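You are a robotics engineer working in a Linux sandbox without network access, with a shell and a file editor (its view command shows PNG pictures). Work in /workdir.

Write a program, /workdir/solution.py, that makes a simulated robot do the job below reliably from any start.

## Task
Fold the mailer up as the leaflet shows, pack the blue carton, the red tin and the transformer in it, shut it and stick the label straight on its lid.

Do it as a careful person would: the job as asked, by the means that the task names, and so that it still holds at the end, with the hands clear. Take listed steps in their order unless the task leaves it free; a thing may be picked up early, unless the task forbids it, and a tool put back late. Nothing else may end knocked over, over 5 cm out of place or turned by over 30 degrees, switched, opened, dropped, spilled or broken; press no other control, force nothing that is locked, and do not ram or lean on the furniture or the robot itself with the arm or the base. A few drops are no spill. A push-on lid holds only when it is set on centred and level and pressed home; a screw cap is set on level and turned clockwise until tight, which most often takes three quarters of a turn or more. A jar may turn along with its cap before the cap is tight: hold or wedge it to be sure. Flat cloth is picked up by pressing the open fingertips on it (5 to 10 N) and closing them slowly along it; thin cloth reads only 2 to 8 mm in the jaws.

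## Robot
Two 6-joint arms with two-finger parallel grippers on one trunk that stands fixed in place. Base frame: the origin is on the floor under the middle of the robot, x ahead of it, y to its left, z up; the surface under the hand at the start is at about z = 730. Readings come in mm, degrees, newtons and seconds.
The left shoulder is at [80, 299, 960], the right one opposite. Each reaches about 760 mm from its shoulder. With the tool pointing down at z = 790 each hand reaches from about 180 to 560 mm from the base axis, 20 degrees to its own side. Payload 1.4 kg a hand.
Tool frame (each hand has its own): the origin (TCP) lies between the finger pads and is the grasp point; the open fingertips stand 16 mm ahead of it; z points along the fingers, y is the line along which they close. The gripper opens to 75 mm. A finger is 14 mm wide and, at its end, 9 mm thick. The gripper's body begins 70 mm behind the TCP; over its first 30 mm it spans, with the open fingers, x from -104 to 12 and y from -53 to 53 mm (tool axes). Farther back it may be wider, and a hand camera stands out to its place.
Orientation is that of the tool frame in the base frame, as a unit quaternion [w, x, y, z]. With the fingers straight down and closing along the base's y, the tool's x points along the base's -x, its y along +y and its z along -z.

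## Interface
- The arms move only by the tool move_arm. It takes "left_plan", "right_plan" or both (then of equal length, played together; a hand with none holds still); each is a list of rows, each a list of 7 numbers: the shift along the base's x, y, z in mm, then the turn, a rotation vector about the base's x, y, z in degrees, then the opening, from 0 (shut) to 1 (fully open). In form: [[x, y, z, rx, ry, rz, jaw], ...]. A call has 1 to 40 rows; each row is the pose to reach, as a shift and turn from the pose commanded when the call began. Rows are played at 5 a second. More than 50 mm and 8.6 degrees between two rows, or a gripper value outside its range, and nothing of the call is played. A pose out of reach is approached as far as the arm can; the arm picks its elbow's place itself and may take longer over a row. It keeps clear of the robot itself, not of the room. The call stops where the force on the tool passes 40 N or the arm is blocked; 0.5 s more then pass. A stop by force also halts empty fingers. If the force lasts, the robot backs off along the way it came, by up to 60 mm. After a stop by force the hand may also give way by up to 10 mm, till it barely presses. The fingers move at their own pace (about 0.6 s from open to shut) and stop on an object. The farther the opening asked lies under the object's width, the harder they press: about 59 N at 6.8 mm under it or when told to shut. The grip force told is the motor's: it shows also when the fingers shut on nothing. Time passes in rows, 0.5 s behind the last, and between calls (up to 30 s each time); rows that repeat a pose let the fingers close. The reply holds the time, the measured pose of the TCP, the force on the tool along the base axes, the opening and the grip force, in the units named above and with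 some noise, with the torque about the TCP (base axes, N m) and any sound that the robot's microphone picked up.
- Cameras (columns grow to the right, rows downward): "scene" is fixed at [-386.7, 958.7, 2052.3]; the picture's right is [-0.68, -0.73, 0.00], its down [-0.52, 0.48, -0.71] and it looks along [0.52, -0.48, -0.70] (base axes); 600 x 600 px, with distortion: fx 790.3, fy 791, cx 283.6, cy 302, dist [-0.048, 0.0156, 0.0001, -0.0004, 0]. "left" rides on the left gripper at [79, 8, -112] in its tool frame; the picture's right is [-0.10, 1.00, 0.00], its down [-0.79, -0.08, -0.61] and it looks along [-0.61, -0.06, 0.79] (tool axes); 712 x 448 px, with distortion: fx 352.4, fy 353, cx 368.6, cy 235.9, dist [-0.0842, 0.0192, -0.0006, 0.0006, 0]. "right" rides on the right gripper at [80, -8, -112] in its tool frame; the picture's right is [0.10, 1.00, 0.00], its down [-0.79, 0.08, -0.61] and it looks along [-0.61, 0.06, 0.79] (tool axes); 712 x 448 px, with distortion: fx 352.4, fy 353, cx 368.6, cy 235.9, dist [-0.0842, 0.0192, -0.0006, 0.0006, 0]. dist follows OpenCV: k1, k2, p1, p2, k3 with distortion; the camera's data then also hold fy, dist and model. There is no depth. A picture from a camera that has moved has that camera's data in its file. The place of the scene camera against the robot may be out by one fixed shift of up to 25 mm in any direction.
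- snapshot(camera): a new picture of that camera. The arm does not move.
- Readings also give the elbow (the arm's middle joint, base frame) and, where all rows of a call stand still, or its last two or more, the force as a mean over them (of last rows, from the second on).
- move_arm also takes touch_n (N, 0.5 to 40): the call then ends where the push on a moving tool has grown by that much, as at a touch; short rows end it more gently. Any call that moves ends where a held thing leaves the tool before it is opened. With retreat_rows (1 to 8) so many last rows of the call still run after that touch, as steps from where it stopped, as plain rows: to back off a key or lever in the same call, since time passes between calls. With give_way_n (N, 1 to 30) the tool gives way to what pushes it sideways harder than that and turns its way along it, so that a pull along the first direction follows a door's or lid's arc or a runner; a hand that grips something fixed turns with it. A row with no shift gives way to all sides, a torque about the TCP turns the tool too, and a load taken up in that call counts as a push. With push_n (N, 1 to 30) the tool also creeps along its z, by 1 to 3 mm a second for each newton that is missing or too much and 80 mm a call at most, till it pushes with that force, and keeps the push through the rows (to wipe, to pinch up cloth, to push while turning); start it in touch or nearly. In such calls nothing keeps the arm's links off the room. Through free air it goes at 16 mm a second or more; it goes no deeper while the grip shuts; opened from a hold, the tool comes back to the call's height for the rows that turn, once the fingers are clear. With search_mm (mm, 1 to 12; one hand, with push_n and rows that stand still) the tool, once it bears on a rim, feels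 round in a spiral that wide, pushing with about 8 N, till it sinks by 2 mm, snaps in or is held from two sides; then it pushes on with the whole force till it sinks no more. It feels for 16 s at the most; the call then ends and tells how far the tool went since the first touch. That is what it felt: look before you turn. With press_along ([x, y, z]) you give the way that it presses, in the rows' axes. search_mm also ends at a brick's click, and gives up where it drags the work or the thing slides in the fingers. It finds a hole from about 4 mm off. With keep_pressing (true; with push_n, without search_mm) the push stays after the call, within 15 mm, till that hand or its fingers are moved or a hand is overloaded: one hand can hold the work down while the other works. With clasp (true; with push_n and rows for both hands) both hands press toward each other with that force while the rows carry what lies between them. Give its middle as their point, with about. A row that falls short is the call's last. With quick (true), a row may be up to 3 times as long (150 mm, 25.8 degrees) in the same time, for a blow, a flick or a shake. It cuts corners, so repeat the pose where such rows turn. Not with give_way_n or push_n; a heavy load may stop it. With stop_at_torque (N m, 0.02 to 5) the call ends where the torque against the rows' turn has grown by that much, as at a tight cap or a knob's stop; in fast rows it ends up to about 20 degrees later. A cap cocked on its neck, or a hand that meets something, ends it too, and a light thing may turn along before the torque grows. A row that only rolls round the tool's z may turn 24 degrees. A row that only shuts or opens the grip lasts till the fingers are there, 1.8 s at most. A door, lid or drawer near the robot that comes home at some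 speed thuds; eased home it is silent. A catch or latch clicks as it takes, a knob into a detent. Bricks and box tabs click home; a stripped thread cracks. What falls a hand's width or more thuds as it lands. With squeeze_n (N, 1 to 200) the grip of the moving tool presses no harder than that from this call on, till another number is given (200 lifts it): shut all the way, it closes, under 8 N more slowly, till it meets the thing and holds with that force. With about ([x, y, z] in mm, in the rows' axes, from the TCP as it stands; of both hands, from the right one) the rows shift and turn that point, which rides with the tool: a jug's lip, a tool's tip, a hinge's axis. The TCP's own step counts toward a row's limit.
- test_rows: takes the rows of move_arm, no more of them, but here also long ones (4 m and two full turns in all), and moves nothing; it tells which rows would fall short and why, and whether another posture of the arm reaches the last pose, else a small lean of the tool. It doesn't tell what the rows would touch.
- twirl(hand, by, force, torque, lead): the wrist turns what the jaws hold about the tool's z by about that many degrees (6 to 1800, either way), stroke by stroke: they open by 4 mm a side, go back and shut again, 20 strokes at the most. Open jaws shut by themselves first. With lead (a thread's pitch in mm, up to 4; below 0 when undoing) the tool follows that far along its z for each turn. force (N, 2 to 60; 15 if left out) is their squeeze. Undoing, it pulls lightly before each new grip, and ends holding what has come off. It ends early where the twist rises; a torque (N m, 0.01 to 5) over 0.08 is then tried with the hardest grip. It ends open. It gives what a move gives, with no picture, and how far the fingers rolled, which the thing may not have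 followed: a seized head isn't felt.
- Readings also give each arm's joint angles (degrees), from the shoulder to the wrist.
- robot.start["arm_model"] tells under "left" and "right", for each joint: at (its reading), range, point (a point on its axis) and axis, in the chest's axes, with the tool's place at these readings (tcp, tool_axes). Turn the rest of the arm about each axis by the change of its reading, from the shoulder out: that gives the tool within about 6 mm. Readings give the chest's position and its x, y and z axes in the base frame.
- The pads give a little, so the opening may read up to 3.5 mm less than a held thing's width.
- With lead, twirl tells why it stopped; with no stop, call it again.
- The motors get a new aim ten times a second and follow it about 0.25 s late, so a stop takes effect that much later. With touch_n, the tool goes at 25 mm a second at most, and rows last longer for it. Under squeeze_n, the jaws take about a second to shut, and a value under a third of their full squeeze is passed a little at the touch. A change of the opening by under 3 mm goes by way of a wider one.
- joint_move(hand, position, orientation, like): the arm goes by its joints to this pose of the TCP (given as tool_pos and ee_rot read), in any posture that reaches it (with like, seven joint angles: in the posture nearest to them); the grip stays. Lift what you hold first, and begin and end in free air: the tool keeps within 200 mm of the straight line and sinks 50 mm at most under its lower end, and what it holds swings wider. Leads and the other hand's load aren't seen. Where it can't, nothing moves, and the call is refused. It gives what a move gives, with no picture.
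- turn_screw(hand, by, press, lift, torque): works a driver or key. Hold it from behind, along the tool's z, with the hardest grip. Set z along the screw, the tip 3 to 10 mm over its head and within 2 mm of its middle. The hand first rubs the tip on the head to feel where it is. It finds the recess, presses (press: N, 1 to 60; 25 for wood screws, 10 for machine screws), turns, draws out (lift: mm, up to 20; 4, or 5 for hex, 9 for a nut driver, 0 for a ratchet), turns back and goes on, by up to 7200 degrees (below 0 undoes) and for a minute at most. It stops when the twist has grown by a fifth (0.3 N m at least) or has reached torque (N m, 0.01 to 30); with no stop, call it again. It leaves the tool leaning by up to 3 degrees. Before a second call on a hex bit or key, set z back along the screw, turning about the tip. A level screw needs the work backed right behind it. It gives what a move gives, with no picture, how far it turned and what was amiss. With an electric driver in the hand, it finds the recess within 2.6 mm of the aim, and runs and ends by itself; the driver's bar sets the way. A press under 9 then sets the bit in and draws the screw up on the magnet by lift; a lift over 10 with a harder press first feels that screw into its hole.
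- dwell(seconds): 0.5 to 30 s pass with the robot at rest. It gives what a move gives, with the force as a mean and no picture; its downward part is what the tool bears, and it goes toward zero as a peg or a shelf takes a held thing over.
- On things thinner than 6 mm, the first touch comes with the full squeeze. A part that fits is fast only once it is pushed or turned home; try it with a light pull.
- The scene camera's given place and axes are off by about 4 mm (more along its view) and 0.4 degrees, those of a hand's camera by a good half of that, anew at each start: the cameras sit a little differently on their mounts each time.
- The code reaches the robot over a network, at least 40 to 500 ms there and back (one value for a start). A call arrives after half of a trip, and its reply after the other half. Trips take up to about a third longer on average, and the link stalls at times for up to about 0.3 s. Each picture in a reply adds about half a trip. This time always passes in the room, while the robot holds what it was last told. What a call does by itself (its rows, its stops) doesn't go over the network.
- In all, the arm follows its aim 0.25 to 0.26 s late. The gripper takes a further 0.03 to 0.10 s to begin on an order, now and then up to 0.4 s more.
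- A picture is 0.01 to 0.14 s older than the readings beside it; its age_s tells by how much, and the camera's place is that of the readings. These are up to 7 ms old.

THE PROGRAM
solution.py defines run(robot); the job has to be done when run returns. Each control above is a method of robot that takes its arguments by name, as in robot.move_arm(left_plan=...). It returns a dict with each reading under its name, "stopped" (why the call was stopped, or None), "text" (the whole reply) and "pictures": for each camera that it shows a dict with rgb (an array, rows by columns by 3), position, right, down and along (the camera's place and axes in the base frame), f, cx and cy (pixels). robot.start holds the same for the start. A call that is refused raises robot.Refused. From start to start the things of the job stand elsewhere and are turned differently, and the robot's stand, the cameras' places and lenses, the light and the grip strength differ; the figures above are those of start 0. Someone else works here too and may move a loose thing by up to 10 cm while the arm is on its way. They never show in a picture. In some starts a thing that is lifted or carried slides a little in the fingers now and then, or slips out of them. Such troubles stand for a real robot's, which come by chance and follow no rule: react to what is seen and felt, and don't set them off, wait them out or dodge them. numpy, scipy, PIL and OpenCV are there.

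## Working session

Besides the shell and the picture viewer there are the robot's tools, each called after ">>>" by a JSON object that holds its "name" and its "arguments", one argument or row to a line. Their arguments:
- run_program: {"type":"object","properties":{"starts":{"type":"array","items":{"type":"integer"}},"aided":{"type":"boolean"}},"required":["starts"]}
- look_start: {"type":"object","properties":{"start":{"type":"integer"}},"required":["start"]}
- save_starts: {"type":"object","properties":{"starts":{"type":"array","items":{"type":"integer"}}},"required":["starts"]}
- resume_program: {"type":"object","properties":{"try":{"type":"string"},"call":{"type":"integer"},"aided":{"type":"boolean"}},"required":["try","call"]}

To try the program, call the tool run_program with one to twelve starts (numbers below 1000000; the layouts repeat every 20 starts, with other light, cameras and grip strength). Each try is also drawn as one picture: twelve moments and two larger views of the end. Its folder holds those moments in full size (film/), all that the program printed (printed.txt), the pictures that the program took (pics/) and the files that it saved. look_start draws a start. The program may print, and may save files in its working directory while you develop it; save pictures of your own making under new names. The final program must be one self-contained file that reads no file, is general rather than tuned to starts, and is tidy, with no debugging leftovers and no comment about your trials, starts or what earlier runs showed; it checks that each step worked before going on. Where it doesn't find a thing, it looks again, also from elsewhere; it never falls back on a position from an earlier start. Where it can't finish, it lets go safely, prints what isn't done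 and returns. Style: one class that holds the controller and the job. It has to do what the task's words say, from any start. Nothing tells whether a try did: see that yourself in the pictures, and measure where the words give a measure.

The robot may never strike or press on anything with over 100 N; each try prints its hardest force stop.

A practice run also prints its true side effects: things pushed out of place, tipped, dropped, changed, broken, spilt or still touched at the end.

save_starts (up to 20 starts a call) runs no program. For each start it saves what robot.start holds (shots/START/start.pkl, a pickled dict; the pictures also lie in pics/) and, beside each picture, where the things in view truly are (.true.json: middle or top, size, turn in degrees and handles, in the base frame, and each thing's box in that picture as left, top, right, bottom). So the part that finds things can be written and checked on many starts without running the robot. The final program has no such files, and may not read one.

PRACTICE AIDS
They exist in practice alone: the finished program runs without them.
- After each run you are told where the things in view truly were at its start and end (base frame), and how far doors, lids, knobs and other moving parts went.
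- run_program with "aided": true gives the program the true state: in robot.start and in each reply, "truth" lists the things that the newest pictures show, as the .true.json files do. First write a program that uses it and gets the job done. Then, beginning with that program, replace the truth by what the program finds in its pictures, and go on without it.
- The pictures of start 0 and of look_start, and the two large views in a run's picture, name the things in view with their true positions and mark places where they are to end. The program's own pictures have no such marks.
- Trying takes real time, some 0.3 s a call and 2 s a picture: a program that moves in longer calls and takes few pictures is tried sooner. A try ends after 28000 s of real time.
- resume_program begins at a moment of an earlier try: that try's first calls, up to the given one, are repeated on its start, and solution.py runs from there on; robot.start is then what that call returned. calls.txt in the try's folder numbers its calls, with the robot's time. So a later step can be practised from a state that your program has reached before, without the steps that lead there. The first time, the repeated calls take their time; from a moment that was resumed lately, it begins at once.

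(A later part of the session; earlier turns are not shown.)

```bash
cd /workdir; cat src/c_vision.py
```

```text
    # ---- cameras

    @staticmethod
    def white_balance(rgb):
        """The gains that give the green mat its usual colour."""
        ratios = np.log((rgb[:200] + 8.0) / (rgb[:200, :, 1:2] + 8.0)).reshape(-1, 3)
        mat = np.median(ratios[ratios[:, 0] < np.percentile(ratios[:, 0], 6) + 0.08], 0)
        return np.exp(np.clip([-0.21, 0, -0.11] - mat, -0.12, 0.12))

    def look(self, camera):
        return self.view(camera, self.robot.snapshot(camera=camera)["pictures"][camera])

    def view(self, camera, picture):
        """A picture with its lens, its corrected pose and its colour measures."""
        rgb = (picture["rgb"] * self.balance[camera]).astype(np.float32)
        axes = np.array([picture["right"], picture["down"], picture["along"]]).T
        view = dict(
            camera=camera, rgb=rgb, dist=np.array(picture["dist"], float),
            focal=np.array([picture["f"], picture.get("fy", picture["f"])]),
            centre=np.array([picture["cx"], picture["cy"]]),
            pos=np.array(picture["position"], float), rot=Rotation.from_matrix(axes).as_matrix(),
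            redness=np.log((rgb[..., 0] + 8) / (rgb[..., 1] + 8)),
            warmth=rgb[..., 0] - 0.5 * (rgb[..., 1] + rgb[..., 2]))
        view["card"] = (view["redness"] > 0.14).astype(np.float32) - (view["redness"] < -0.1)
        if camera in HANDS:
            view["q"] = self.joints(camera)
            pos, rot = self.chain(camera, view["q"])[:2]
            view["mount"] = rot.T @ (view["pos"] - pos), rot.T @ view["rot"]
            view["pos"], view["rot"] = self.camera_pose(view)
        return view

    def camera_pose(self, view, error=None):
        error = self.error[view["camera"]] if error is None else error
        pos, rot = self.true_pose(view["camera"], view["q"], error)
        offset, axes = view["mount"]
        return pos + rot @ (offset + error[12:15]), rot @ self.turn(*error[15:18]) @ axes

    @staticmethod
    def project(view, points, pose=None):
        pos, rot = pose or (view["pos"], view["rot"])
        c = (np.asarray(points, float) - pos) @ rot
        x, y = (np.clip(c[..., i] / np.maximum(c[..., 2], 1e-3), -9, 9) for i in (0, 1))
        k1, k2, p1, p2, k3 = view["dist"]
        r2 = np.minimum(x * x + y * y, 3.0)
        gain = 1 + r2 * (k1 + r2 * (k2 + r2 * k3))
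        u = x * gain + 2 * p1 * x * y + p2 * (r2 + 2 * x * x)
        v = y * gain + p1 * (r2 + 2 * y * y) + 2 * p2 * x * y
        return np.stack([u, v], -1) * view["focal"] + view["centre"]

    @staticmethod
    def sample(image, pixels):
        pixels = np.clip(pixels, -99, 9999).astype(np.float32)
        return cv2.remap(image, pixels[..., 0], pixels[..., 1], cv2.INTER_LINEAR)

    @staticmethod
    def hull_mask(view, shapes):
        """The pixels that the convex shapes around these sets of pixels cover."""
        mask = np.zeros(view["card"].shape, np.uint8)
        for pixels in shapes:
            cv2.fillConvexPoly(mask, cv2.convexHull(np.round(8 * pixels.reshape(-1, 2)).astype(np.int32)), 1, shift=3)
        return mask

    def plan_view(self, view, image, xs, ys, z):
        """The picture as seen from above, on a grid in the level plane at height z."""
        x, y = np.meshgrid(xs, ys, indexing="ij")
        return self.sample(image, self.project(view, np.stack([x, y, np.full(x.shape, z)], -1)))

    def gaze(self, target, rot, distance):
        """The waypoint from which a hand's camera sees the target just beyond the fingertips."""
        return Waypoint(target - rot @ (np.array([79, 0, -112]) + distance * np.array([-0.42, 0, 0.91])), rot, WIDE)

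    def peek(self, hand, target, distances, but=None):
        """A view of a target, from a place where the hand has room and nothing stands in between."""
        boxes, side = self.obstacles(but), SIDE[hand]

        def room_of(waypoint):
            ray = waypoint.pos + waypoint.rot @ [79, 0, -112] - target
            sight = np.c_[target + np.outer(np.linspace(50 / np.linalg.norm(ray), 1, 12), ray), np.full(12, 22)]
            return min(self.room(hand, waypoint, boxes, 36), self.gap(sight, boxes))

        goals = (self.gaze(target, self.turn(z=side * yaw) @ self.tilt(pitch, 0, 0), distance)
                 for pitch, distance, yaw in product((-8, -25, -42), distances, (0, -30, 30, -60, 60, -90)))
        self.travel(hand, self.best(goals, room_of, enough=8)[1], hold=1)
        return self.look(hand)

    # ---- seeing the mailer

    def outline_marks(self):
        """Points along each panel's outline on the flat blank: panel, place, and the directions along and out."""
        marks = []
        for index, panel in enumerate(PANELS.values()):
            outline = np.c_[panel.outline, np.zeros(len(panel.outline))]
            for a, b in zip(outline, np.roll(outline, -1, 0)):
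                along, count = self.unit(b - a), int(np.linalg.norm(b - a) / 5)
                out = np.cross(along, [0, 0, 1])
                out *= np.sign(out @ (a - outline.mean(0)))
                marks += [(index, a + (k + 0.5) / count * (b - a), along, out) for k in range(count)]
        return [np.array(column) for column in zip(*marks)]

    def folded(self, panels, points, box, folds):
        """Where points of the flat blank, each on the panel of its index, are in the room."""
        rots, shifts = map(np.array, zip(*self.frames(folds).values()))
        return self.placed(np.einsum("nij,...nj->...ni", rots[panels], points) + shifts[panels], box)

    def silhouette(self, view, box, folds, pose=None):
        shapes = []
        for (rot, shift), panel in zip(self.frames(folds).values(), PANELS.values()):
            corners = np.array([(*p, z) for z in (0, CARD) for p in panel.outline])
            corners = np.vstack([corners, (corners + np.roll(corners, 1, 0)) / 2])
            shapes.append(self.project(view, self.placed(corners @ rot.T + shift, box), pose))
        return self.hull_mask(view, shapes)

    def edges(self, view, box, folds, reach, pose=None):
        """Where card meets mat near the model's silhouette: panels, blank points, pixels and their normals."""
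        panels, points, along, out = self.marks
        pixels, ahead, outside, upper = self.project(view, self.folded(
            panels, np.array([points, points + along, points + out, points + [0, 0, CARD]]), box, folds), pose)
        across = self.unit(ahead - pixels)[:, ::-1] * [1, -1]
        across *= np.sign(np.sum(across * (outside - pixels), 1))[:, None]
        top = np.sum(across * (upper - pixels), 1) > 0
        pixels, points = np.where(top[:, None], upper, pixels), points + np.outer(top, [0, 0, CARD])
        covered = self.sample(self.silhouette(view, box, folds, pose), pixels + np.multiply.outer([2.5, 8], across))
        keep = ~covered.any(0) & np.all((pixels > 8) & (pixels < np.subtract(view["card"].shape[::-1], 8)), axis=1)
        keep[0] = True
        panels, points, pixels, across = panels[keep], points[keep], pixels[keep], across[keep]
        steps = np.arange(-reach - 6, reach + 6.01, 0.5)
        grid = pixels[:, None] + steps[None, :, None] * across[:, None]
        red, warm = (sum(self.sample(view[key], grid + k * across[:, None, ::-1] * [1, -1]) for k in (-1, 0, 1)) / 3
                     for key in ("redness", "warmth"))
        i = np.arange(12, len(steps) - 12)
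        drop = warm[:, i - 2] - warm[:, i + 2]
        score = drop * ((red[:, i - 6] > 0.12) & (np.minimum(red[:, i + 8], red[:, i + 12]) < -0.08))
        rows, peak = np.arange(len(points)), np.clip(score.argmax(1), 1, len(i) - 2)
        before, best, after = (drop[rows, peak + k] for k in (-1, 0, 1))
        shift = steps[i][peak] + np.clip((before - after) / np.minimum(before - 2 * best + after, -1e-6), -2, 2) / 4
        good = score[rows, peak] > 5
        return panels[good], points[good], (pixels + shift[:, None] * across)[good], across[good]

    def misfit(self, view, edges, box, folds, pose=None):
        panels, points, found, across = edges
        return np.sum((self.project(view, self.folded(panels, points, box, folds), pose) - found) * across, 1)

    def fit_mailer(self, views, box, loose):
        """The mailer's place and its loose folds that fit the views best, and the number of edge points that agree."""
        start = np.r_[box, [self.folds[name] for name in loose]]
        spread = np.r_[30, 30, 15, np.full(len(loose), 4.0)]
        x, agree = start, 0

        def folds_at(x):
            return {**self.folds, **dict(zip(loose, x[3:]))}

        for reach in (30, 20, 12, 7, 4):
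            edges = [self.edges(view, x[:3], folds_at(x), reach) for view in views]
            fit = least_squares(lambda x: np.concatenate(
                [self.misfit(v, e, x[:3], folds_at(x)) for v, e in zip(views, edges)] + [(x - start) / spread]),
                x, loss="cauchy", f_scale=max(1.0, reach / 5), max_nfev=12)
            x, agree = fit.x, np.sum(np.abs(fit.fun[:-len(x)]) < 1.8)
        return x[:3], folds_at(x), agree

    def likeness(self, view, box, folds):
        """How well the view shows card just inside the model's silhouette and mat just outside."""
        mask, kernel = self.silhouette(view, box, folds), np.ones((17, 17), np.uint8)
        return np.sum(view["card"] * (2.0 * mask - cv2.erode(mask, kernel) - cv2.dilate(mask, kernel)))

    def lookout(self, hand):
        return self.at([-20, SIDE[hand] * 230, 170], self.tilt(0, SIDE[hand] * 22, SIDE[hand] * -90), WIDE)

    def locate(self, loose=()):
        """Looks at the mailer from beside it and updates its place and the folds named; returns the views."""
        for _ in range(3):
            self.both(lambda h: self.via(h, self.lookout(h).rot, WIDE) + [self.lookout(h)], hold=1)
            self.resync()
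            views = [self.look(h) for h in HANDS]
            box, folds, agree = self.fit_mailer(views, self.box, loose)
            if agree >= 35 * len(views):
                self.box, self.folds = box, folds
                return views
            around = [self.box + [x, y, 0] for x in range(-108, 109, 12) for y in range(-108, 109, 12)]
            self.box = max(around, key=lambda box: sum(self.likeness(v, box, self.folds) for v in views))
        raise self.Failed("the mailer is not seen in the shape that it should have")

    def support(self, views, folds, rather_than):
        """From -1 to 1, how far the views speak for some fold angles and against others."""
        votes = pixels = 0
        for view in views:
            one, other = (self.silhouette(view, self.box, {**self.folds, **f}).astype(int) for f in (folds, rather_than))
            votes += np.sum(view["card"] * (one - other))
            pixels += np.sum(np.abs(view["card"] * (one - other)))
        return votes / (pixels + 100)

    # ---- seeing the goods and the label

    @staticmethod
    def colour(view, name):
        """From -1 to 1, how much each pixel looks like a colour."""
        if name not in view:
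            red, green, blue = np.log(view["rgb"] + 8).transpose(2, 0, 1)
            grey = np.minimum(0.13 - np.abs(red - green - 0.03), 0.16 - np.abs(blue - green + 0.04))
            if name == "white":
                mat = np.median(green[view["card"] < 0]) if (view["card"] < 0).any() else 4.6
                grey = np.minimum(grey, green - mat - 0.25)
            margin = {"blue": np.minimum(blue - green - 0.25, blue - red - 0.5), "grey": 2 * grey, "white": 2 * grey,
                      "red": np.minimum(red - green - 0.42, red + blue - 2 * green - 0.24),
                      "yellow": np.minimum(green - blue - 0.6, 3 * green - blue - 2 * red - 0.3)}[name]
            size = 9 if name in ("white", "red") else 5
            share = cv2.morphologyEx(np.clip(margin / 0.1, -1, 1), cv2.MORPH_CLOSE, np.ones((size, size), np.uint8))
            view[name] = cv2.GaussianBlur(share, (0, 0), 0.7) * (0.6 if name == "grey" else 1)
        return view[name]

    def spot(self, view, colour, z, near, reach):
        """The middle of the largest patch of a colour around a place, or None."""
        xs, ys = (np.arange(-reach, reach, 2.0) + middle for middle in near[:2])
        plan = (self.plan_view(view, self.colour(view, colour), xs, ys, z) > 0.3).astype(np.uint8)
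        plan[xs > self.home[0] + 370] = 0
        plan[:, ys > self.home[1] + 410] = 0
        plan = cv2.morphologyEx(plan, cv2.MORPH_OPEN, np.ones((2, 2), np.uint8))
        _, labels, _, middles = cv2.connectedComponentsWithStats(cv2.morphologyEx(plan, cv2.MORPH_CLOSE, np.ones((15, 15), np.uint8)))
        areas = np.bincount(labels.ravel(), plan.ravel())
        if areas.max() < 35:
            return None
        j, i = middles[areas.argmax()]
        return np.array([xs[0] + 2 * i, ys[0] + 2 * j, z])

    def attitude(self, pose):
        """The orientation in a thing's pose: x, y, z, yaw, and its tip about the room's x and y."""
        return self.turn(pose[4], pose[5]) @ self.turn(z=pose[3])

    def agreement(self, view, parts, pose):
        """The sum over a thing's drawn pixels of how well their colours agree with the view, and their weight."""
        rot = self.attitude(pose)
        solids = [(part, part.corners @ rot.T + pose[:3]) for part in parts]
        solids.sort(key=lambda solid: (solid[0].layer, -np.linalg.norm(solid[1].mean(0) - view["pos"])))
        shapes = [self.project(view, corners) for _, corners in solids]
        low, high = (np.clip(end, 0, view["card"].shape[::-1]).astype(int) for end in (
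            np.vstack(shapes).min(0) - 1, np.vstack(shapes).max(0) + 2))
        if min(high - low) < 3:
            return 0.0, 0.0
        drawn, weight = np.zeros((2, *(high - low)[::-1]), np.float32)
        for (part, _), pixels in zip(solids, shapes):
            fine = np.zeros(3 * np.array(drawn.shape), np.float32)
            cv2.fillConvexPoly(fine, cv2.convexHull(np.round(24 * (pixels - low) + 8).astype(np.int32)), 1, shift=3)
            cover = cv2.resize(fine, drawn.shape[::-1], interpolation=cv2.INTER_AREA)
            drawn += cover * (self.colour(view, part.colour)[low[1]:high[1], low[0]:high[0]] - drawn)
            weight += cover * ((0.6 if part.colour == "grey" else 1) - weight)
        return drawn.sum(), weight.sum()

    def fit_thing(self, views, parts, pose, spread, yaws=(0,)):
        """The pose near a given one in which a thing's drawing agrees best with the views, and how well, up to 1."""
        random, spread = np.random.default_rng(0), np.array(spread, float)
        weight = np.array([0, 0, 1, 0, 1, 1]) / (spread + 1e-6)

        def cost(trial):
            return 4 * np.sum(((trial - pose) * weight) ** 2) - sum(self.agreement(v, parts, trial)[0] for v in views)

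        def refine(mean, spread, rounds, count):
            for _ in range(rounds):
                best = np.array(sorted(mean + spread * random.standard_normal((count, 6)), key=cost)[:count // 5])
                mean, spread = best.mean(0), 0.6 * spread + 0.4 * np.sqrt(np.mean((best - mean) ** 2, 0))
            return mean

        rough = min((refine(pose + [0, 0, 0, yaw, 0, 0], spread, 5, 25) for yaw in yaws), key=cost)
        found = refine(rough, 0.6 * spread, 16, 40)
        score, weight_of_pixels = np.transpose([self.agreement(v, parts, found) for v in views])
        return found, np.min(score / (weight_of_pixels + 100))

    # ---- calibration, with the flat blank as the target

    def spot_blank(self, views):
        """A rough place of the flat blank: the best match of its shape, card inside, mat around."""
        cell = 4.0
        xs, ys = np.arange(0, 950, cell), np.arange(-350, 600, cell)
        evidence = sum(np.clip(self.plan_view(v, v["redness"], xs, ys, BOARD_Z + CARD) / 0.2, -1, 1) for v in views)
        best = (-np.inf, None)
        for yaw in range(-30, 31, 3):
            shape, kernel = np.zeros((130, 140), np.uint8), np.ones((11, 11), np.uint8)
            for panel in PANELS.values():
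                corners = np.array(panel.outline) @ self.turn(z=yaw)[:2, :2].T / cell + [45, 70]
                cv2.fillPoly(shape, [np.round(corners[:, ::-1]).astype(np.int32)], 1)
            rim, ring = shape - cv2.erode(shape, kernel), cv2.dilate(shape, kernel) - shape
            score = cv2.matchTemplate(evidence, (rim / rim.sum() - ring / ring.sum()).astype(np.float32), cv2.TM_CCORR)
            i, j = np.unravel_index(score.argmax(), score.shape)
            best = max(best, (score[i, j], (xs[i + 45], ys[j + 70], float(yaw))))
        return np.array(best[1])

    def match_blank(self, view):
        """Adds the blank's edges to a view whose pose is only roughly known; tells whether enough of them agree."""
        pos, rot = view["pos"], view["rot"]
        for reach in (30, 20, 12, 6, 3):
            edges = self.edges(view, self.box, {}, reach, (pos, rot))
            if len(edges[0]) < 40:
                return False
            pull = np.repeat([1, 3], 3) * (0.01 if reach < 10 else 0.1)
            fit = least_squares(
                lambda x: np.r_[self.misfit(view, edges, self.box, {}, (pos + x[:3], self.turn(*x[3:]) @ rot)), x * pull],
                np.zeros(6), loss="cauchy", f_scale=max(0.5, reach / 5))
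            pos, rot = pos + fit.x[:3], self.turn(*fit.x[3:]) @ rot
        close = np.abs(fit.fun[:-6]) < 1.2
        view["edges"] = [part[close] for part in edges]
        return close.sum() >= 50 and close.mean() > 0.7

    def fingertips_seen(self, views):
        """The two open fingertips in a hand's pictures, where they stand still against card and mat."""
        colour = np.mean([np.linalg.norm(v["rgb"] - v["rgb"].mean(2, keepdims=True), axis=2)
                          + 0.3 * v["rgb"].mean(2) for v in views], 0).astype(np.float32)
        found = []
        for near in self.project(views[0], FINGERTIPS, views[0]["mount"]):
            u, v = np.meshgrid(near[0] + np.arange(-28, 28, 0.25), near[1] + np.arange(-22, 40, 0.25))
            patch = self.sample(colour, np.stack([u, v], -1))
            finger, beyond = np.percentile(patch[-40:], 15), np.median(patch[:24])
            _, labels, stats, _ = cv2.connectedComponentsWithStats((patch < (finger + beyond) / 2).astype(np.uint8))
            if len(stats) < 2 or beyond < 1.5 * finger:
                return None
            mask = labels == 1 + stats[1:, cv2.CC_STAT_AREA].argmax()
            end = mask & (v < v[mask].min() + 4)
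            found.append([u[end].mean(), v[end].mean()])
        return np.array(found)

    def fit_arms(self, views):
        """Fits both arms' errors and the blank's place to the matched views; returns each view's misfit."""
        spread = np.repeat([0.4, 3, 8, 0.3, 1.5, 0.25, 3], 3)
        prior = np.r_[spread, spread, 100, 100, 30]
        centre = np.r_[np.zeros(42), self.box]
        own = {h: [v for v in views if v["camera"] == h] for h in HANDS}
        tips = {h: self.fingertips_seen(own[h]) if len(own[h]) > 3 else None for h in HANDS}

        def errors(x):
            return {"left": x[:21], "right": x[21:42]}

        def of_views(x):
            for view in views:
                _, points, found, across = view["edges"]
                pixels = self.project(view, self.placed(points, x[42:]), self.camera_pose(view, errors(x)[view["camera"]]))
                yield np.sum((pixels - found) * across, 1) / np.sqrt(len(points))

        def of_tips(x):
            for hand, error in errors(x).items():
                if tips[hand] is not None:
                    offset, axes = own[hand][0]["mount"]
                    mount = offset + error[12:15], self.turn(*error[15:18]) @ axes
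                    yield 0.7 * (self.project(own[hand][0], FINGERTIPS, mount) - tips[hand]).ravel()

        fit = least_squares(lambda x: np.concatenate([*of_views(x), *of_tips(x), 0.25 * (x - centre) / prior]),
                            np.r_[self.error["left"], self.error["right"], self.box], x_scale=prior, max_nfev=12)
        self.error, self.box = errors(fit.x), fit.x[42:]
        self.goal = dict.fromkeys(HANDS)
        return np.array([np.linalg.norm(r) for r in of_views(fit.x)])

    def study_blank(self, hand, views):
        """Adds views of the blank from many postures of one arm."""
        side = SIDE[hand]
        for yaw, pitch, roll, ahead, distance in (
                (0, 10, 0, 10, 320), (-40, 5, 0, 20, 290), (-80, -5, 0, 20, 260), (-90, -22, 0, 10, 300), (-90, -45, 10, 20, 290),
                (-50, -30, -20, 60, 240),
                (0, -20, -25, 90, 240), (35, 0, -30, 30, 260), (0, 15, 10, 0, 230), (-30, 0, 25, 20, 250),
                (0, -30, 0, 130, 230)):
            rot = self.turn(z=side * yaw) @ self.tilt(pitch, -side * roll, 0)
            goals = (self.gaze(self.placed([ahead - back, side * (20 + back), 0]), rot, distance) for back in range(0, 81, 20))
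            goal = next((g for g in goals if self.posture(hand, g.pos, g.rot)[1] > 3), None)
            if goal:
                self.go(hand, [goal], hold=1)
                view = self.look(hand)
                if self.match_blank(view):
                    views.append(view)
                    if sum(v["camera"] == hand for v in views) in (1, 3):
                        self.fit_arms(views)
        self.go(hand, [self.parked(hand)])

    def calibrate(self):
        """Finds the blank, and from views of it how the arms' readings differ from their true poses."""
        first = [self.view(camera, picture) for camera, picture in self.robot.start["pictures"].items()]
        self.both(lambda hand: [self.parked(hand)])
        for _ in range(3):
            self.box, views = self.spot_blank(first), []
            for hand in HANDS:
                self.study_blank(hand, views)
            if all(sum(v["camera"] == h for v in views) >= 5 for h in HANDS) and self.fit_arms(views).max() < 3:
                self.home = self.box.copy()
                return
            self.error = {h: np.zeros(21) for h in HANDS}
            self.both(lambda hand: [self.gaze(np.array([400.0, 50 + SIDE[hand] * 150, BOARD_Z]), DOWN, 380)], hold=1)
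            first = [self.look(camera) for camera in ("scene", *HANDS)]
            self.both(lambda hand: [self.parked(hand)])
        raise self.Failed("the flat mailer was not found")
```

```bash
cd /workdir; cat src/d_fold.py
```

```text
    # ---- holding and feeling

    def check(self, holds, otherwise):
        if not holds:
            raise self.Failed(otherwise)

    def has_card(self, hand):
        return 0.7 < self.width(hand) < 6

    def hold_down(self, hand, place, rot, over, force=22):
        """Presses a lying panel on the board with the shut fingers."""
        corner = min(((x, y, TIP) for x in (-6, 7) for y in (-7.5, 7.5)), key=lambda p: (rot @ p)[2])

        def tip(z, share=0.0):
            return self.at([*place, CARD + z], rot, 0, corner, (0, 0, -share * force))

        depth = 2
        self.reach(hand, [tip(z) for z in (over, 20, 12, 5, 2, -1)] + [tip(-depth, 0.7)], hold=1)
        for _ in range(4):
            missing = force - self.state[hand + "_wrist_force"][2]
            if missing < 4:
                break
            depth += missing / 5
            self.go(hand, [tip(-depth, 0.7)], step=2, hold=1)

    def hold_floor(self, hand):
        self.hold_down(hand, (-41, 47 * SIDE[hand]), self.tilt(-2, 21 * SIDE[hand], -86 * SIDE[hand]), 128)

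    def leave_floor(self, hand):
        here = self.here(hand)
        self.go(hand, [self.moved(here, [4 * (z > 0), SIDE[hand] * y, z]) for y, z in ((0, 0), (0, 20), (25, 90), (110, 130))])

    def feel_board(self, hand, at_height, on_tool):
        """The height at which a fingertip's corner meets the board."""
        self.go(hand, [at_height(6)])
        for z in np.arange(0, -8, -1.5):
            self.go(hand, [at_height(z)], step=2, hold=1)
            if self.state[hand + "_wrist_force"][2] > 4.5:
                break
        return self.fingertip(hand, on_tool)[2]

    def overshoot(self, hand):
        """How far the fingertips stand beyond their waypoint, in the mailer's axes."""
        (pos, rot), goal = self.pose(hand), self.goal[hand]
        return (pos - goal.pos + TIP * (rot - goal.rot)[:, 2]) @ self.turn(z=self.box[2])

    def follow(self, hand):
        """Takes the mailer to be where the hand that holds it has got to."""
        self.box[:2] = self.placed(self.overshoot(hand))[:2]
        self.goal[hand] = None

    # ---- front and back wall

    def front_grip(self, front, jaw=0.0, back=0.0, out=0.0, centred=False):
        """The right hand at the front wall's edge. Past the wrist's reach the jaws open and one finger presses on."""
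        over = max(0, front - 122)
        jaw = max(jaw, 3 + 0.45 * over if over else 0)
        point = self.on("front", {"back": back, "front": front}, (-103.5 - 0.7 * out, 25 - 0.7 * out, 0), lying="back")
        return self.at(point + [0.1 * over, 0, 0], self.tilt(back + front - over - 90, -52, 90), jaw,
                       (0, max(CARD, 0 if centred else jaw) / 2, TIP), np.array([6.75, 0, -13.5]) * min(1, over / 20))

    def ear_grip(self, back, jaw=0.0, tool=None, out=0.0, centred=False):
        """The left hand at the flat left ear of the back wall, which it turns the wall by."""
        tool = back if tool is None else tool
        over = max(0, tool - 122)
        jaw = max(jaw, 3 + 0.45 * over if over else 0)
        centred = centred or not jaw
        point = self.on("left back ear", {"back": back}, (101, 108 + out, centred * CARD / 2))
        return self.at(point - [0.1 * over, 0, 0], self.tilt(90 - tool + over, 32, 90), jaw,
                       (0, 0 if centred else -jaw / 2, TIP), np.array([-4, 0, -6]) * min(1, over / 8))

    def lift_floor(self):
        """With the back wall held down, rolls the floor up by the front edge; ends with that edge pinched.

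        A first small lift leaves the edge a little off the board, and tells where it gives under the finger."""
        low, high, corner = self.tilt(-4, -34, 90), self.tilt(-27.3, -36, 71.7), (7, WIDE / 2, TIP)

        def flat(x, z, force=0.0):
            return self.at([x, 20, z], low, WIDE, corner, (force, 0, 0))

        def lifted(angle, share=1.0, sink=0.0):
            point = self.on("front", {"back": angle, "front": angle / 4}, (sink - 117.5, 20, 0), lying="back")
            return self.at(point + [1 + give * np.interp(angle, [40, 75], [1, 0]), 0, board - 2],
                           self.blend(low, high, (angle - 25) / 35), WIDE, corner,
                           (share * np.interp(angle, [20, 45, 65], [7, 5, 2]), 0, 0))

        self.reach("right", [flat(-110, 70), flat(-121, 30)])
        board, give = self.feel_board("right", lambda z: flat(-121, z), corner), 0
        self.go("right", [flat(-121, board - 1)] + [flat(-116, board - 1, 7)] * 2 + [lifted(a) for a in (2, 5, 10, 16, 16)], step=10)
        give = self.overshoot("right")[0]
        if give > 11:
            self.go("right", [flat(-110, 70)])
            return False
        self.go("right", [lifted(a) for a in (19, 22, 22, 15, 8)] + [flat(-119, 4), flat(-122, 2), flat(-122, board - 2.5)], hold=1)
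        self.go("right", [flat(-121, board - 1)] + [flat(give - 116, board - 1, 7)] * 2 + [lifted(a) for a in (2, 5, 10, 16)], step=10)
        self.go("right", [lifted(a, 1, max(0, a - 62)) for a in (22, 28, 34, 41, 48, 56, 64, 70, 76, 82)])
        self.wait(5)
        self.go("right", [lifted(a, 0.3, 20) for a in (70, 60, 50)])
        self.go("right", [self.front_grip(3, jaw, back=52) for jaw in (WIDE, 45, 19)])
        self.go("right", [self.front_grip(3, back=52)], hold=3)
        return self.has_card("right")

    def make_room(self):
        """Pushes a blank that lies close to the robot outward, by the near edges of its inner walls."""
        way = min(NEAREST - self.box[0], 28)
        corner = {hand: (7, 7.5 * SIDE[hand], TIP) for hand in HANDS}

        def tip(hand, x, z):
            return self.at([x, SIDE[hand] * 185, z], self.tilt(3, 8 * SIDE[hand], -90 * SIDE[hand]), 0, corner[hand])

        if way > 4:
            self.move({h: self.via(h, tip(h, 0, 0).rot) + [tip(h, -62, 90), tip(h, -62, 20)] for h in HANDS})
            board = {h: self.feel_board(h, lambda z: tip(h, -62, z), corner[h]) for h in HANDS}
            self.both(lambda h: [tip(h, -62, board[h]), tip(h, way - 53, board[h]), tip(h, way - 60, 4), tip(h, way - 62, 40)], step=8)
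            self.box[0] += way
            self.locate()

    def raise_front(self):
        self.make_room()
        self.hold_down("left", (95, 70), self.tilt(16, 37.2, -100.4), 78)
        self.check(any(self.lift_floor() for _ in range(4)), "the front edge could not be lifted")
        here = self.here("left")
        self.go("left", [here, self.moved(here, back=30), self.moved(here, [-45, 70, 50], back=35)])
        path = [self.front_grip(front, back=back) for back, front in ((45, 12), (35, 28), (25, 45), (15, 63), (6, 80), (0, 90))]
        self.box[0] = min(self.box[0], self.home[0] + 4)
        self.go("right", path + [self.front_grip(a) for a in (92, 100, 112, 122)], hold=1)
        self.follow("right")
        self.go("right", [self.front_grip(a) for a in (127, 132, 138, 144, 149)], hold=1)
        self.wait(8)
        self.go("right", [self.front_grip(a, 16.5) for a in (144, 138, 130, 123, 115, 107, 99)]
                + [self.front_grip(88, 16.5, centred=True)])
        self.go("right", [self.front_grip(88, jaw, centred=True) for jaw in (7.5, 0)], hold=2)
        self.folds.update(front=84, back=40)
        self.check(self.has_card("right"), "the front wall did not stay in the hand")

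    def raise_back(self):
        beside = self.ear_grip(40, WIDE, 80, out=60, centred=True)
        self.reach("left", [self.moved(beside, [0, 0, 60])]
                   + [self.ear_grip(45, 60, 72, out, centred=True) for out in (40, 0)], hold=1)
        self.go("left", [self.ear_grip(back, jaw, max(72, back)) for back, jaw in (
            (40, 45), (50, 34), (60, 22.5), (70, 15), (80, 9), (82, 0))], hold=3)
        self.check(self.has_card("left"), "the back wall's ear was missed")
        self.go("right", [self.front_grip(88, jaw, out=out, centred=True) for jaw, out in (
            (7.5, 0), (16.5, 0), (16.5, 50), (16.5, 110))] + [self.parked("right")])
        self.go("left", [self.ear_grip(a) for a in (90, 100, 111, 122)], hold=1)
        self.follow("left")
        self.go("left", [self.ear_grip(a) for a in (127, 132, 138, 143)], hold=1)
        self.wait(8)
        self.go("left", [self.ear_grip(a, 16.5) for a in (138, 130, 123, 114, 105, 96)]
                + [self.ear_grip(a, jaw, out=out, centred=True) for a, jaw, out in ((85, 22.5, 0), (80, 30, 0), (80, 30, 70))])
        self.folds.update(back=74)
        self.locate(("front", "back", "lid"))
        self.check(self.folds["front"] > 70 and self.folds["back"] > 55, "the front and back wall do not stand")

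    # ---- side walls

    def fold_ear(self, hand, wall):
        """Sweeps an ear in with the pad of one finger, well past square so that it stays in."""
        ear, side, end = f"{hand} {wall} ear", SIDE[hand], 1 if wall == "back" else -1
        opening, postures = EAR_SWEEP[ear]

        def sweep(angle, share=1.0, up=0.0, jaw=None):
            folds = {**self.folds, ear: angle}
            gap = np.interp(angle, [25, 85, 100, 115], [opening, 10, 10, 0])
            point = end * np.interp(angle, [0, 70, 100, 150], [71, 79, 80, 78]), side * 136, -4.5
            rot = self.tilt(*(np.interp(angle, (-8, 40, 90, 150), column) for column in zip(*postures)))
            return self.at(self.on(ear, folds, point) + [0, 0, up], rot, gap if jaw is None else jaw,
                           (0, -end * (gap / 2 + 3.75), 14),
                           share * np.interp(angle, [0, 20, 160], [0, 1.5, 2.5]) * self.normal(ear, folds))

        start = sweep(-8 if wall == "back" else -14, 0)
        self.reach(hand, [self.moved(start, [end * x, side * y, z]) for x, y, z in (
            (5, 42, 95), (10, 30, 35), (10, 8, 8), (0, 0, 0))])
        self.go(hand, [sweep(a) for a in (0, 10, 20, 32, 45, 60, 75, 90, 102, 114, 126, 138, 155)], hold=18)
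        up = -10 if hand == "left" else 0
        back = [sweep(a, share, up * k, 0) for a, share, k in (
            (140, 0.5, 0.2), (125, 0.3, 0.7), (110, 0.1, 1), (95, 0, 1), (78, 0, 1), (78, 0, 1), (78, 0, 1))]
        self.go(hand, back + [self.moved(back[-1], [-8, side * 25, 10]), self.moved(back[-1], [-10, side * 45, 60])])
        self.folds[ear] = 91

    def secure_ear(self, hand, wall):
        """Folds an ear in, again if need be, till the hand's camera sees that it no longer stands out."""
        ear = f"{hand} {wall} ear"
        for _ in range(3):
            self.fold_ear(hand, wall)
            self.reach(hand, [self.lookout(hand)], hold=1)
            if self.support([self.look(hand)], {ear: 90}, {ear: 5}) > 0:
                return
        raise self.Failed(f"the {ear} did not stay in")

    def slide_out(self):
        """Squares the mailer up by its front wall, far enough from the robot for the wrists to have room."""
        def grip(front, jaw=0.0, out=0.0):
            return self.front_grip(front, jaw, out=out, centred=True)

        self.reach("right", [grip(88, 34, 110), grip(86, 34, 50), grip(86, 34), grip(88, 22.5), grip(88, 11), grip(88)], hold=3)
        self.check(self.has_card("right"), "the front wall was missed")
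        self.box = np.array([max(352, self.home[0]), self.home[1], 0])
        self.go("right", [self.moved(grip(90), [0, 0, 3])], step=8, hold=2)
        self.go("right", [grip(90, 7.5), grip(90, 16.5), grip(90, 16.5, 50), grip(90, 16.5, 110)])

    def side_folds(self, hand, outer, top, inner):
        return {hand + " outer": outer, hand + " top": top, hand + " inner": inner}

    def crease_side(self, hand):
        """Lifts the side's far edge by friction, so that it stays up far enough for a finger to get under it."""
        side = SIDE[hand]
        rot, corner = self.tilt(-16, 2 * side, 0), (7, -7.5 * side, TIP)

        def tip(y, z, force=0.0):
            return self.at([-6, side * y, z], rot, 0, corner, (0, -side * force, 0))

        def edge(outer, top, inner, force=5.0, sink=1.5):
            point = self.on(hand + " inner", self.side_folds(hand, outer, top, inner), (0, side * 215.6, CARD / 2))
            return tip(side * point[1] - give, board + point[2] - CARD / 2 - sink, force)

        def catch():
            return [tip(221.5, board - 1)] + [tip(215 - give, board - 1, 5)] * 2 + [edge(1, 1, 1), edge(3, 3, 2), edge(5, 5, 4)]

        self.reach(hand, [tip(222, 110), tip(222, 60)])
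        board, give = self.feel_board(hand, lambda z: tip(222, z), corner), 0
        self.go(hand, catch() + [edge(8, 7, 6)], step=10, hold=1)
        give = -side * self.overshoot(hand)[1] - 1.5
        if give > 9:
            return False
        self.go(hand, [tip(214, 15, 3), tip(220, 4), tip(223, 2), tip(223, board - 2.5)], hold=1)
        self.go(hand, catch() + [edge(7, 10, 7), edge(8, 20, 10, 4, 2.5), edge(8, 33, 12, 4, 3), edge(8, 48, 14, 3, 3)], step=10, hold=6)
        self.go(hand, [edge(5, 38, 8, 1, 3), edge(0, 27, 2, 0, 3), tip(222, 26)], step=10)
        return True

    def rolling(self, hand, outer, curl, out=0.0):
        """The fingers on the inner wall as the side rises and curls in; they open to straddle the outer wall."""
        side, angle = SIDE[hand], outer + curl
        folds = self.side_folds(hand, outer, 0.75 * curl, 0.25 * curl)
        point = self.on(hand + " inner", folds, (-10, side * (158.5 + np.interp(angle, [36, 100, 240], [48, 38, 42])), -4.5))
        lean = np.interp(angle, [60, 130], [26, 30])
        gap = (96.3 - side * point[1] + np.interp(angle, [150, 200], [12, 0])) / self.cos(lean) - 3.75
        gap = np.interp(angle, [125, 160], [0, 1]) * np.clip(gap, 0, WIDE)
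        push = self.normal(hand + " inner", folds) * np.interp(angle, [30, 60, 130, 240], [0, 2, 2.5, 3])
        push[1] *= np.interp(angle, [100, 130], [1, 0])
        rot = self.turn(x=-side * lean) @ self.tilt(-np.interp(angle, [70, 170], [14, 19]), 0, 0)
        return self.at(point + [0, side * out, 0], rot, gap, (0, -side * (gap / 2 + 3.75), 12), push)

    def closing(self, hand, curl, lean, depth, clear=1.0, force=2.5):
        """One finger outside the outer wall, the other on the inner wall as it swings down."""
        side, top = SIDE[hand], min(95, curl - 35)
        folds = self.side_folds(hand, 89, top, curl - top)
        point = self.on(hand + " inner", folds, (-12, side * (158.5 + depth), -4.2))
        if curl > 155:
            point[2] = max(point[2], 62.4 + depth * self.cos(curl) + 4.2 * self.sin(curl))
        span = 94.3 + clear - side * point[1]
        gap = span / self.cos(lean) if lean > 0 else span * self.cos(lean) - (59.8 - point[2]) * self.sin(lean)
        gap = np.clip(gap - 3.75, 0, WIDE)
        return self.at(point, self.turn(x=-side * lean) @ self.tilt(-21, 0, 0), gap, (0, -side * (gap / 2 + 3.75), 12),
                       self.normal(hand + " inner", folds) * [force, 0, force])

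    def raise_side(self, hand):
        """Gets a finger under the side's far edge and carries the side up till its outer wall stands."""
        def low(outer, by, out=0.0):
            return self.moved(self.rolling(hand, outer, 40, out), [0, 0, -by])

        for _ in range(3):
            if self.crease_side(hand):
                self.go(hand, [low(-6, -10, 22), low(-6, 8, 22), low(-6, 8, 11)])
                self.go(hand, [low(0, 8, 3), low(8, 6), low(18, 4), low(32, 2)] + [self.rolling(hand, *angles) for angles in (
                    (46, 40), (60, 40), (75, 40), (84, 44), (85, 55))], step=12)
                views = [self.look(h) for h in HANDS]
                if self.support(views, self.side_folds(hand, 83, 40, 15), self.side_folds(hand, 10, 20, 5)) > 0:
                    return
            self.go(hand, [self.moved(self.here(hand), [0, 20 * SIDE[hand], 50])])
        raise self.Failed(f"the {hand} side did not come up")

    def square_walls(self):
        """The left hand pushes the front wall upright and holds the back wall so, which lowers the ears' tips."""
        rot, here = self.tilt(-2, 25, -86), self.here("left")

        def behind(front, up=0.0):
            return self.at(self.on("front", {"front": front}, (-105, 55, -4.5)) + [0, 0, up], rot, 0, (0, 3.75, 14))

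        self.go("left", [here, self.moved(here, [8, 0, 20]), self.moved(here, [8, 20, 75]), behind(55, 45), behind(60)])
        self.go("left", [behind(a) for a in (70, 80, 87, 92)], hold=1)
        self.go("left", [behind(80), behind(70), behind(66, 60), self.at([-50, 170, 150], rot)])
        self.reach("left", [self.moved(self.ear_grip(70, 60, 80, 60, centred=True), [0, 0, 60])]
                   + [self.ear_grip(72, 52, 80, out, centred=True) for out in (40, 0)], hold=1)
        self.go("left", [self.ear_grip(66, 34, 80), self.ear_grip(76, 19, 82), self.ear_grip(86, 9),
                         self.ear_grip(88), self.ear_grip(89)], hold=3)
        self.check(self.has_card("left"), "the back wall's ear was missed")

    def latch_side(self, hand):
        """Swings the inner wall down, squeezes it to the outer wall and draws it down till its tabs click."""
        self.go(hand, [self.closing(hand, *pose) for pose in (
            (102, 27, 42), (112, 22, 43), (124, 12, 45), (135, 3, 47), (146, -5, 49), (156, -10, 50))], step=12)
        home = self.closing(hand, 181, -9, 48, clear=0, force=0)
        shut = home._replace(jaw=0)
        self.clicked = False
        self.go(hand, [self.closing(hand, 164, -10, 50), self.closing(hand, 171, -10, 49), self.closing(hand, 177, -10, 48, -1),
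                       home._replace(jaw=home.jaw - 2.25), shut], hold=4, squeeze_n=45)
        self.go(hand, [shut], hold=4, squeeze_n=8)
        for depth, force in ((2, 5), (4, 9), (6, 12)):
            self.go(hand, [self.moved(shut, [0, 0, -depth])._replace(push=force * shut.rot[:, 2])], hold=2)
            if self.clicked:
                break
        self.go(hand, [self.here(hand, 0), self.here(hand, 26)], hold=2, squeeze_n=200)
        free = self.here(hand, 52)._replace(rot=self.turn(z=self.box[2]) @ self.tilt(-21, 0, 0))
        self.go(hand, [self.moved(free, [-5, 0, z]) for z in (8, 70, 110)])
        self.folds.update(self.side_folds(hand, 89, 82, 98), front=86, back=88)

    def seat_side(self, hand):
        """Checks that a rolled wall stands, and presses its top down level."""
        def above(z, force=0.0):
            return self.at([-18, SIDE[hand] * 88.5, z], self.tilt(-21, 0, 0), 0, (7, 0, TIP), (0, 0, -force))

        views = self.locate(("front", "back", "lid"))
        self.check(self.support(views, {}, self.side_folds(hand, 55, 60, 45)) > 0, f"the {hand} wall did not latch")
        self.reach(hand, [above(130), above(80)])
        lag = self.settle(hand, above(68), tries=2) * [1, 1, 0]
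        self.go(hand, [self.moved(above(z, force), lag) for z, force in ((65, 0), (62, 0), (60, 8), (58, 14), (56, 20))], hold=4)
        self.go(hand, [above(66), above(110)])
        self.check(self.clicked, f"the tabs of the {hand} wall did not click")
        self.folds.update(self.side_folds(hand, 89.5, 87, 93))

    def fold_right_ears(self):
        self.hold_floor("left")
        self.secure_ear("right", "back")
        self.leave_floor("left")
        self.slide_out()
        self.locate(("front", "back", "lid"))

    def fold_right_side(self):
        self.hold_floor("left")
        self.secure_ear("right", "front")
        self.raise_side("right")
        self.square_walls()
        self.go("right", [self.rolling("right", 85, curl) for curl in (72, 90)], step=12)
        self.latch_side("right")
        self.go("left", [self.ear_grip(a, jaw, out=out, centred=True) for a, jaw, out in (
            (88, 11, 0), (87, 22.5, 0), (87, 30, 0), (87, 30, 70))])
        self.seat_side("right")

    def fold_left_side(self):
        self.hold_floor("right")
        for wall in ("back", "front"):
            self.secure_ear("left", wall)
        self.raise_side("left")
        self.go("left", [self.rolling("left", 85, curl) for curl in (72, 90)], step=12)
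        self.leave_floor("right")
        self.latch_side("left")
        self.seat_side("left")

    # ---- the lid

    def fold_wings(self):
        """Pinches both wings up, then squeezes them against the lid so that they stay square to it."""
        def posture(hand):
            return self.tilt(0, 47, -90) if hand == "left" else self.tilt(0, -50, 90)

        def wing(hand, angle, x, y, z):
            return self.on(hand + " wing", {**self.folds, hand + " wing": angle}, (x, SIDE[hand] * y, z))

        def pinch(hand, angle, jaw=0.0, back=0.0):
            rot = self.turn(z=SIDE[hand] * angle) @ posture(hand)
            return self.moved(self.at(wing(hand, angle, 187.5, 118, CARD / 2), rot, jaw), back=back)

        def claw(hand, angle, force=0.0, gap=42.0, out=0.0):
            return self.at(wing(hand, angle, 185.5, 115, 0) + [0, SIDE[hand] * out, 0], posture(hand), gap,
                           (-6, -SIDE[hand] * gap / 2, TIP), (0, -SIDE[hand] * force, 0))

        def release(hand, gap, out=0.0):
            point = self.on("lid", self.folds, (185.5, SIDE[hand] * 56, -gap / 12)) + [0, SIDE[hand] * out, 0.4 * out]
            return self.at(point, posture(hand), gap, (-6, SIDE[hand] * gap / 2, TIP))

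        self.both(lambda h: [pinch(h, 0, 45, back=70), pinch(h, 0, 45)], hold=1)
        self.both(lambda h: [pinch(h, 0, 22.5), pinch(h, 0)], hold=3)
        self.check(all(map(self.has_card, HANDS)), "a wing of the lid was missed")
        self.both(lambda h: [pinch(h, angle) for angle in (15, 30, 45, 60, 72, 84)], hold=8)
        self.both(lambda h: [pinch(h, 70), pinch(h, 55), pinch(h, 48, 11), pinch(h, 46, 22.5), pinch(h, 46, 22.5, 50)])
        self.both(lambda h: [claw(h, 35, out=45), claw(h, 35, out=8)], hold=1)
        self.both(lambda h: [claw(h, *pose) for pose in ((45, 1), (60, 2), (75, 3), (90, 4), (105, 4))], step=12, hold=1)
        self.both(lambda h: [claw(h, *pose) for pose in ((118, 4, 36), (130, 3, 29), (141, 2.5, 23), (152, 2, 17))], step=12, hold=1)
        self.wait(2)
        self.both(lambda h: [release(h, *pose) for pose in ((30,), (50,), (70,), (70,), (70,), (70, 40), (70, 100))], step=20)
        self.folds.update({hand + " wing": 88 for hand in HANDS})
        views = self.locate(("lid", "flap"))
        self.check(all(self.support(views, {}, {hand + " wing": 45}) > 0 for hand in HANDS), "the lid's wings did not stay in")

    def crease_flap(self):
        """Pinches the tuck flap over and presses it on with the rear finger, so that it stays bent."""
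        def grip(flap, tool, jaw=0.0, back=0.0):
            point = self.on("flap", {**self.folds, "flap": flap}, (270, -35, CARD / 2))
            return self.moved(self.at(point, self.tilt(-tool, -54, 90), jaw, (0, 0, 12)), back=back)

        def press(flap, tool, force, jaw=60.0):
            point = self.on("flap", {**self.folds, "flap": flap}, (269, -35, 0))
            return self.at(point, self.tilt(-tool, -54, 90), jaw, (0, -jaw / 2, TIP), (0.15 * force, 0, -force))

        rest = self.folds["flap"]
        self.reach("right", [grip(rest, rest, 45, back=70), grip(rest, rest, 45)], hold=1)
        self.go("right", [grip(rest, rest, 22.5), grip(rest, rest)], hold=3)
        self.check(self.has_card("right"), "the tuck flap was missed")
        self.go("right", [grip(a, a) for a in (15, 30, 45, 60, 74) if a > rest], hold=1)
        self.go("right", [press(76, 74, force, jaw) for jaw, force in ((7.5, 3), (22.5, 5), (37.5, 5), (60, 5))], hold=1)
        self.go("right", [press(87, 68, 5.5), press(99, 62, 6), press(112, 56, 6)], hold=1)
        for force in np.arange(6.7, 11, 0.7):
            if self.fingertip("right", (0, -30, TIP))[2] < 169:
                break
            self.go("right", [press(112, 56, force)], hold=1)
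        self.wait(4)
        self.go("right", [press(100, 56, 4), press(80, 56, 1), press(58, 56, 0), self.moved(press(45, 52, 0), back=70)])
        self.folds["flap"] = 68
        self.locate(("lid", "flap"))
        self.check(self.folds["flap"] > 52, "the tuck flap did not stay bent")

    def shut_lid(self):
        """Grips lid and flap across their crease, carries the flap in behind the front wall and presses the lid down."""
        def posture(pitch):
            return self.turn(z=-5 - self.box[2]) @ self.tilt(-pitch, -66, 90)

        def ridge(lid, flap, push=(0, 0, 0), gap=None, depth=29):
            folds = {"back": 91.3, "lid": lid - 1.3, "flap": flap}
            point, opposite = self.on("flap", folds, (232 + depth, -25, 0)), self.on("lid", folds, (232 - depth, -25, 0))
            gap = gap or np.linalg.norm(point - opposite)
            return self.at(point, posture(max(-30, lid - 90 + flap / 2)), gap, (7, gap / 2, TIP), push)

        def carried(lid):
            return ridge(lid, 118, (3 * self.sin(lid - 30), 0, -3 * self.cos(lid - 30)))

        def pressed(lid, pitch, gap, force):
            folds = {"back": 91.3, "lid": lid - 1.3}
            return self.at(self.on("lid", folds, (203, -25, 0)), posture(pitch), gap, (7, -gap / 2, TIP),
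                           force * self.normal("lid", folds))

        above = self.moved(ridge(-2, 50, gap=64, depth=32), [0, 0, 10])
        self.reach("right", [self.moved(above, [0, -80, 30]), above, ridge(-2, 56, gap=64, depth=32)], hold=1)
        self.go("right", [ridge(lid, flap, (1, 0, -force), 64, 32) for lid, flap, force in (
            (-3, 68, 1), (-3, 80, 3), (-2, 92, 4), (0, 104, 5))], step=10, hold=1)
        self.go("right", [ridge(1, 107, (0, 0, -5), 50, 31), ridge(2, 112, (-0.5, 0, -4), 40, 30), carried(3)], hold=2)
        self.go("right", [carried(lid) for lid in (12, 21, 30, 38, 46, 54, 60)], step=10, hold=1)
        self.go("right", [carried(66), carried(73)], step=10, hold=1)
        self.go("right", [pressed(74, 34, 34, 3), pressed(74, 24, 42, 3), pressed(75, 14, 52, 3), pressed(76, 4, 60, 3)], hold=1)
        self.folds.update(front=84.5, back=91.3, lid=90, flap=89)
        for force in (9, 13, 17):
            self.go("right", [pressed(81, 0, 62, 5), pressed(86, 0, 62, 7), pressed(92, 0, 62, force)], step=8, hold=1)
            self.wait(4)
            self.go("right", [pressed(88, 0, 62, 0), pressed(70, 0, 62, 0), self.moved(pressed(70, 0, 62, 0), [0, 0, 50])])
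            if self.support(self.locate(("front",)), {}, {"lid": 80}) > 0:
                return
            self.reach("right", [self.moved(pressed(70, 0, 62, 0), [0, 0, 50]), pressed(70, 0, 62, 0)])
        raise self.Failed("the lid did not stay shut")
```

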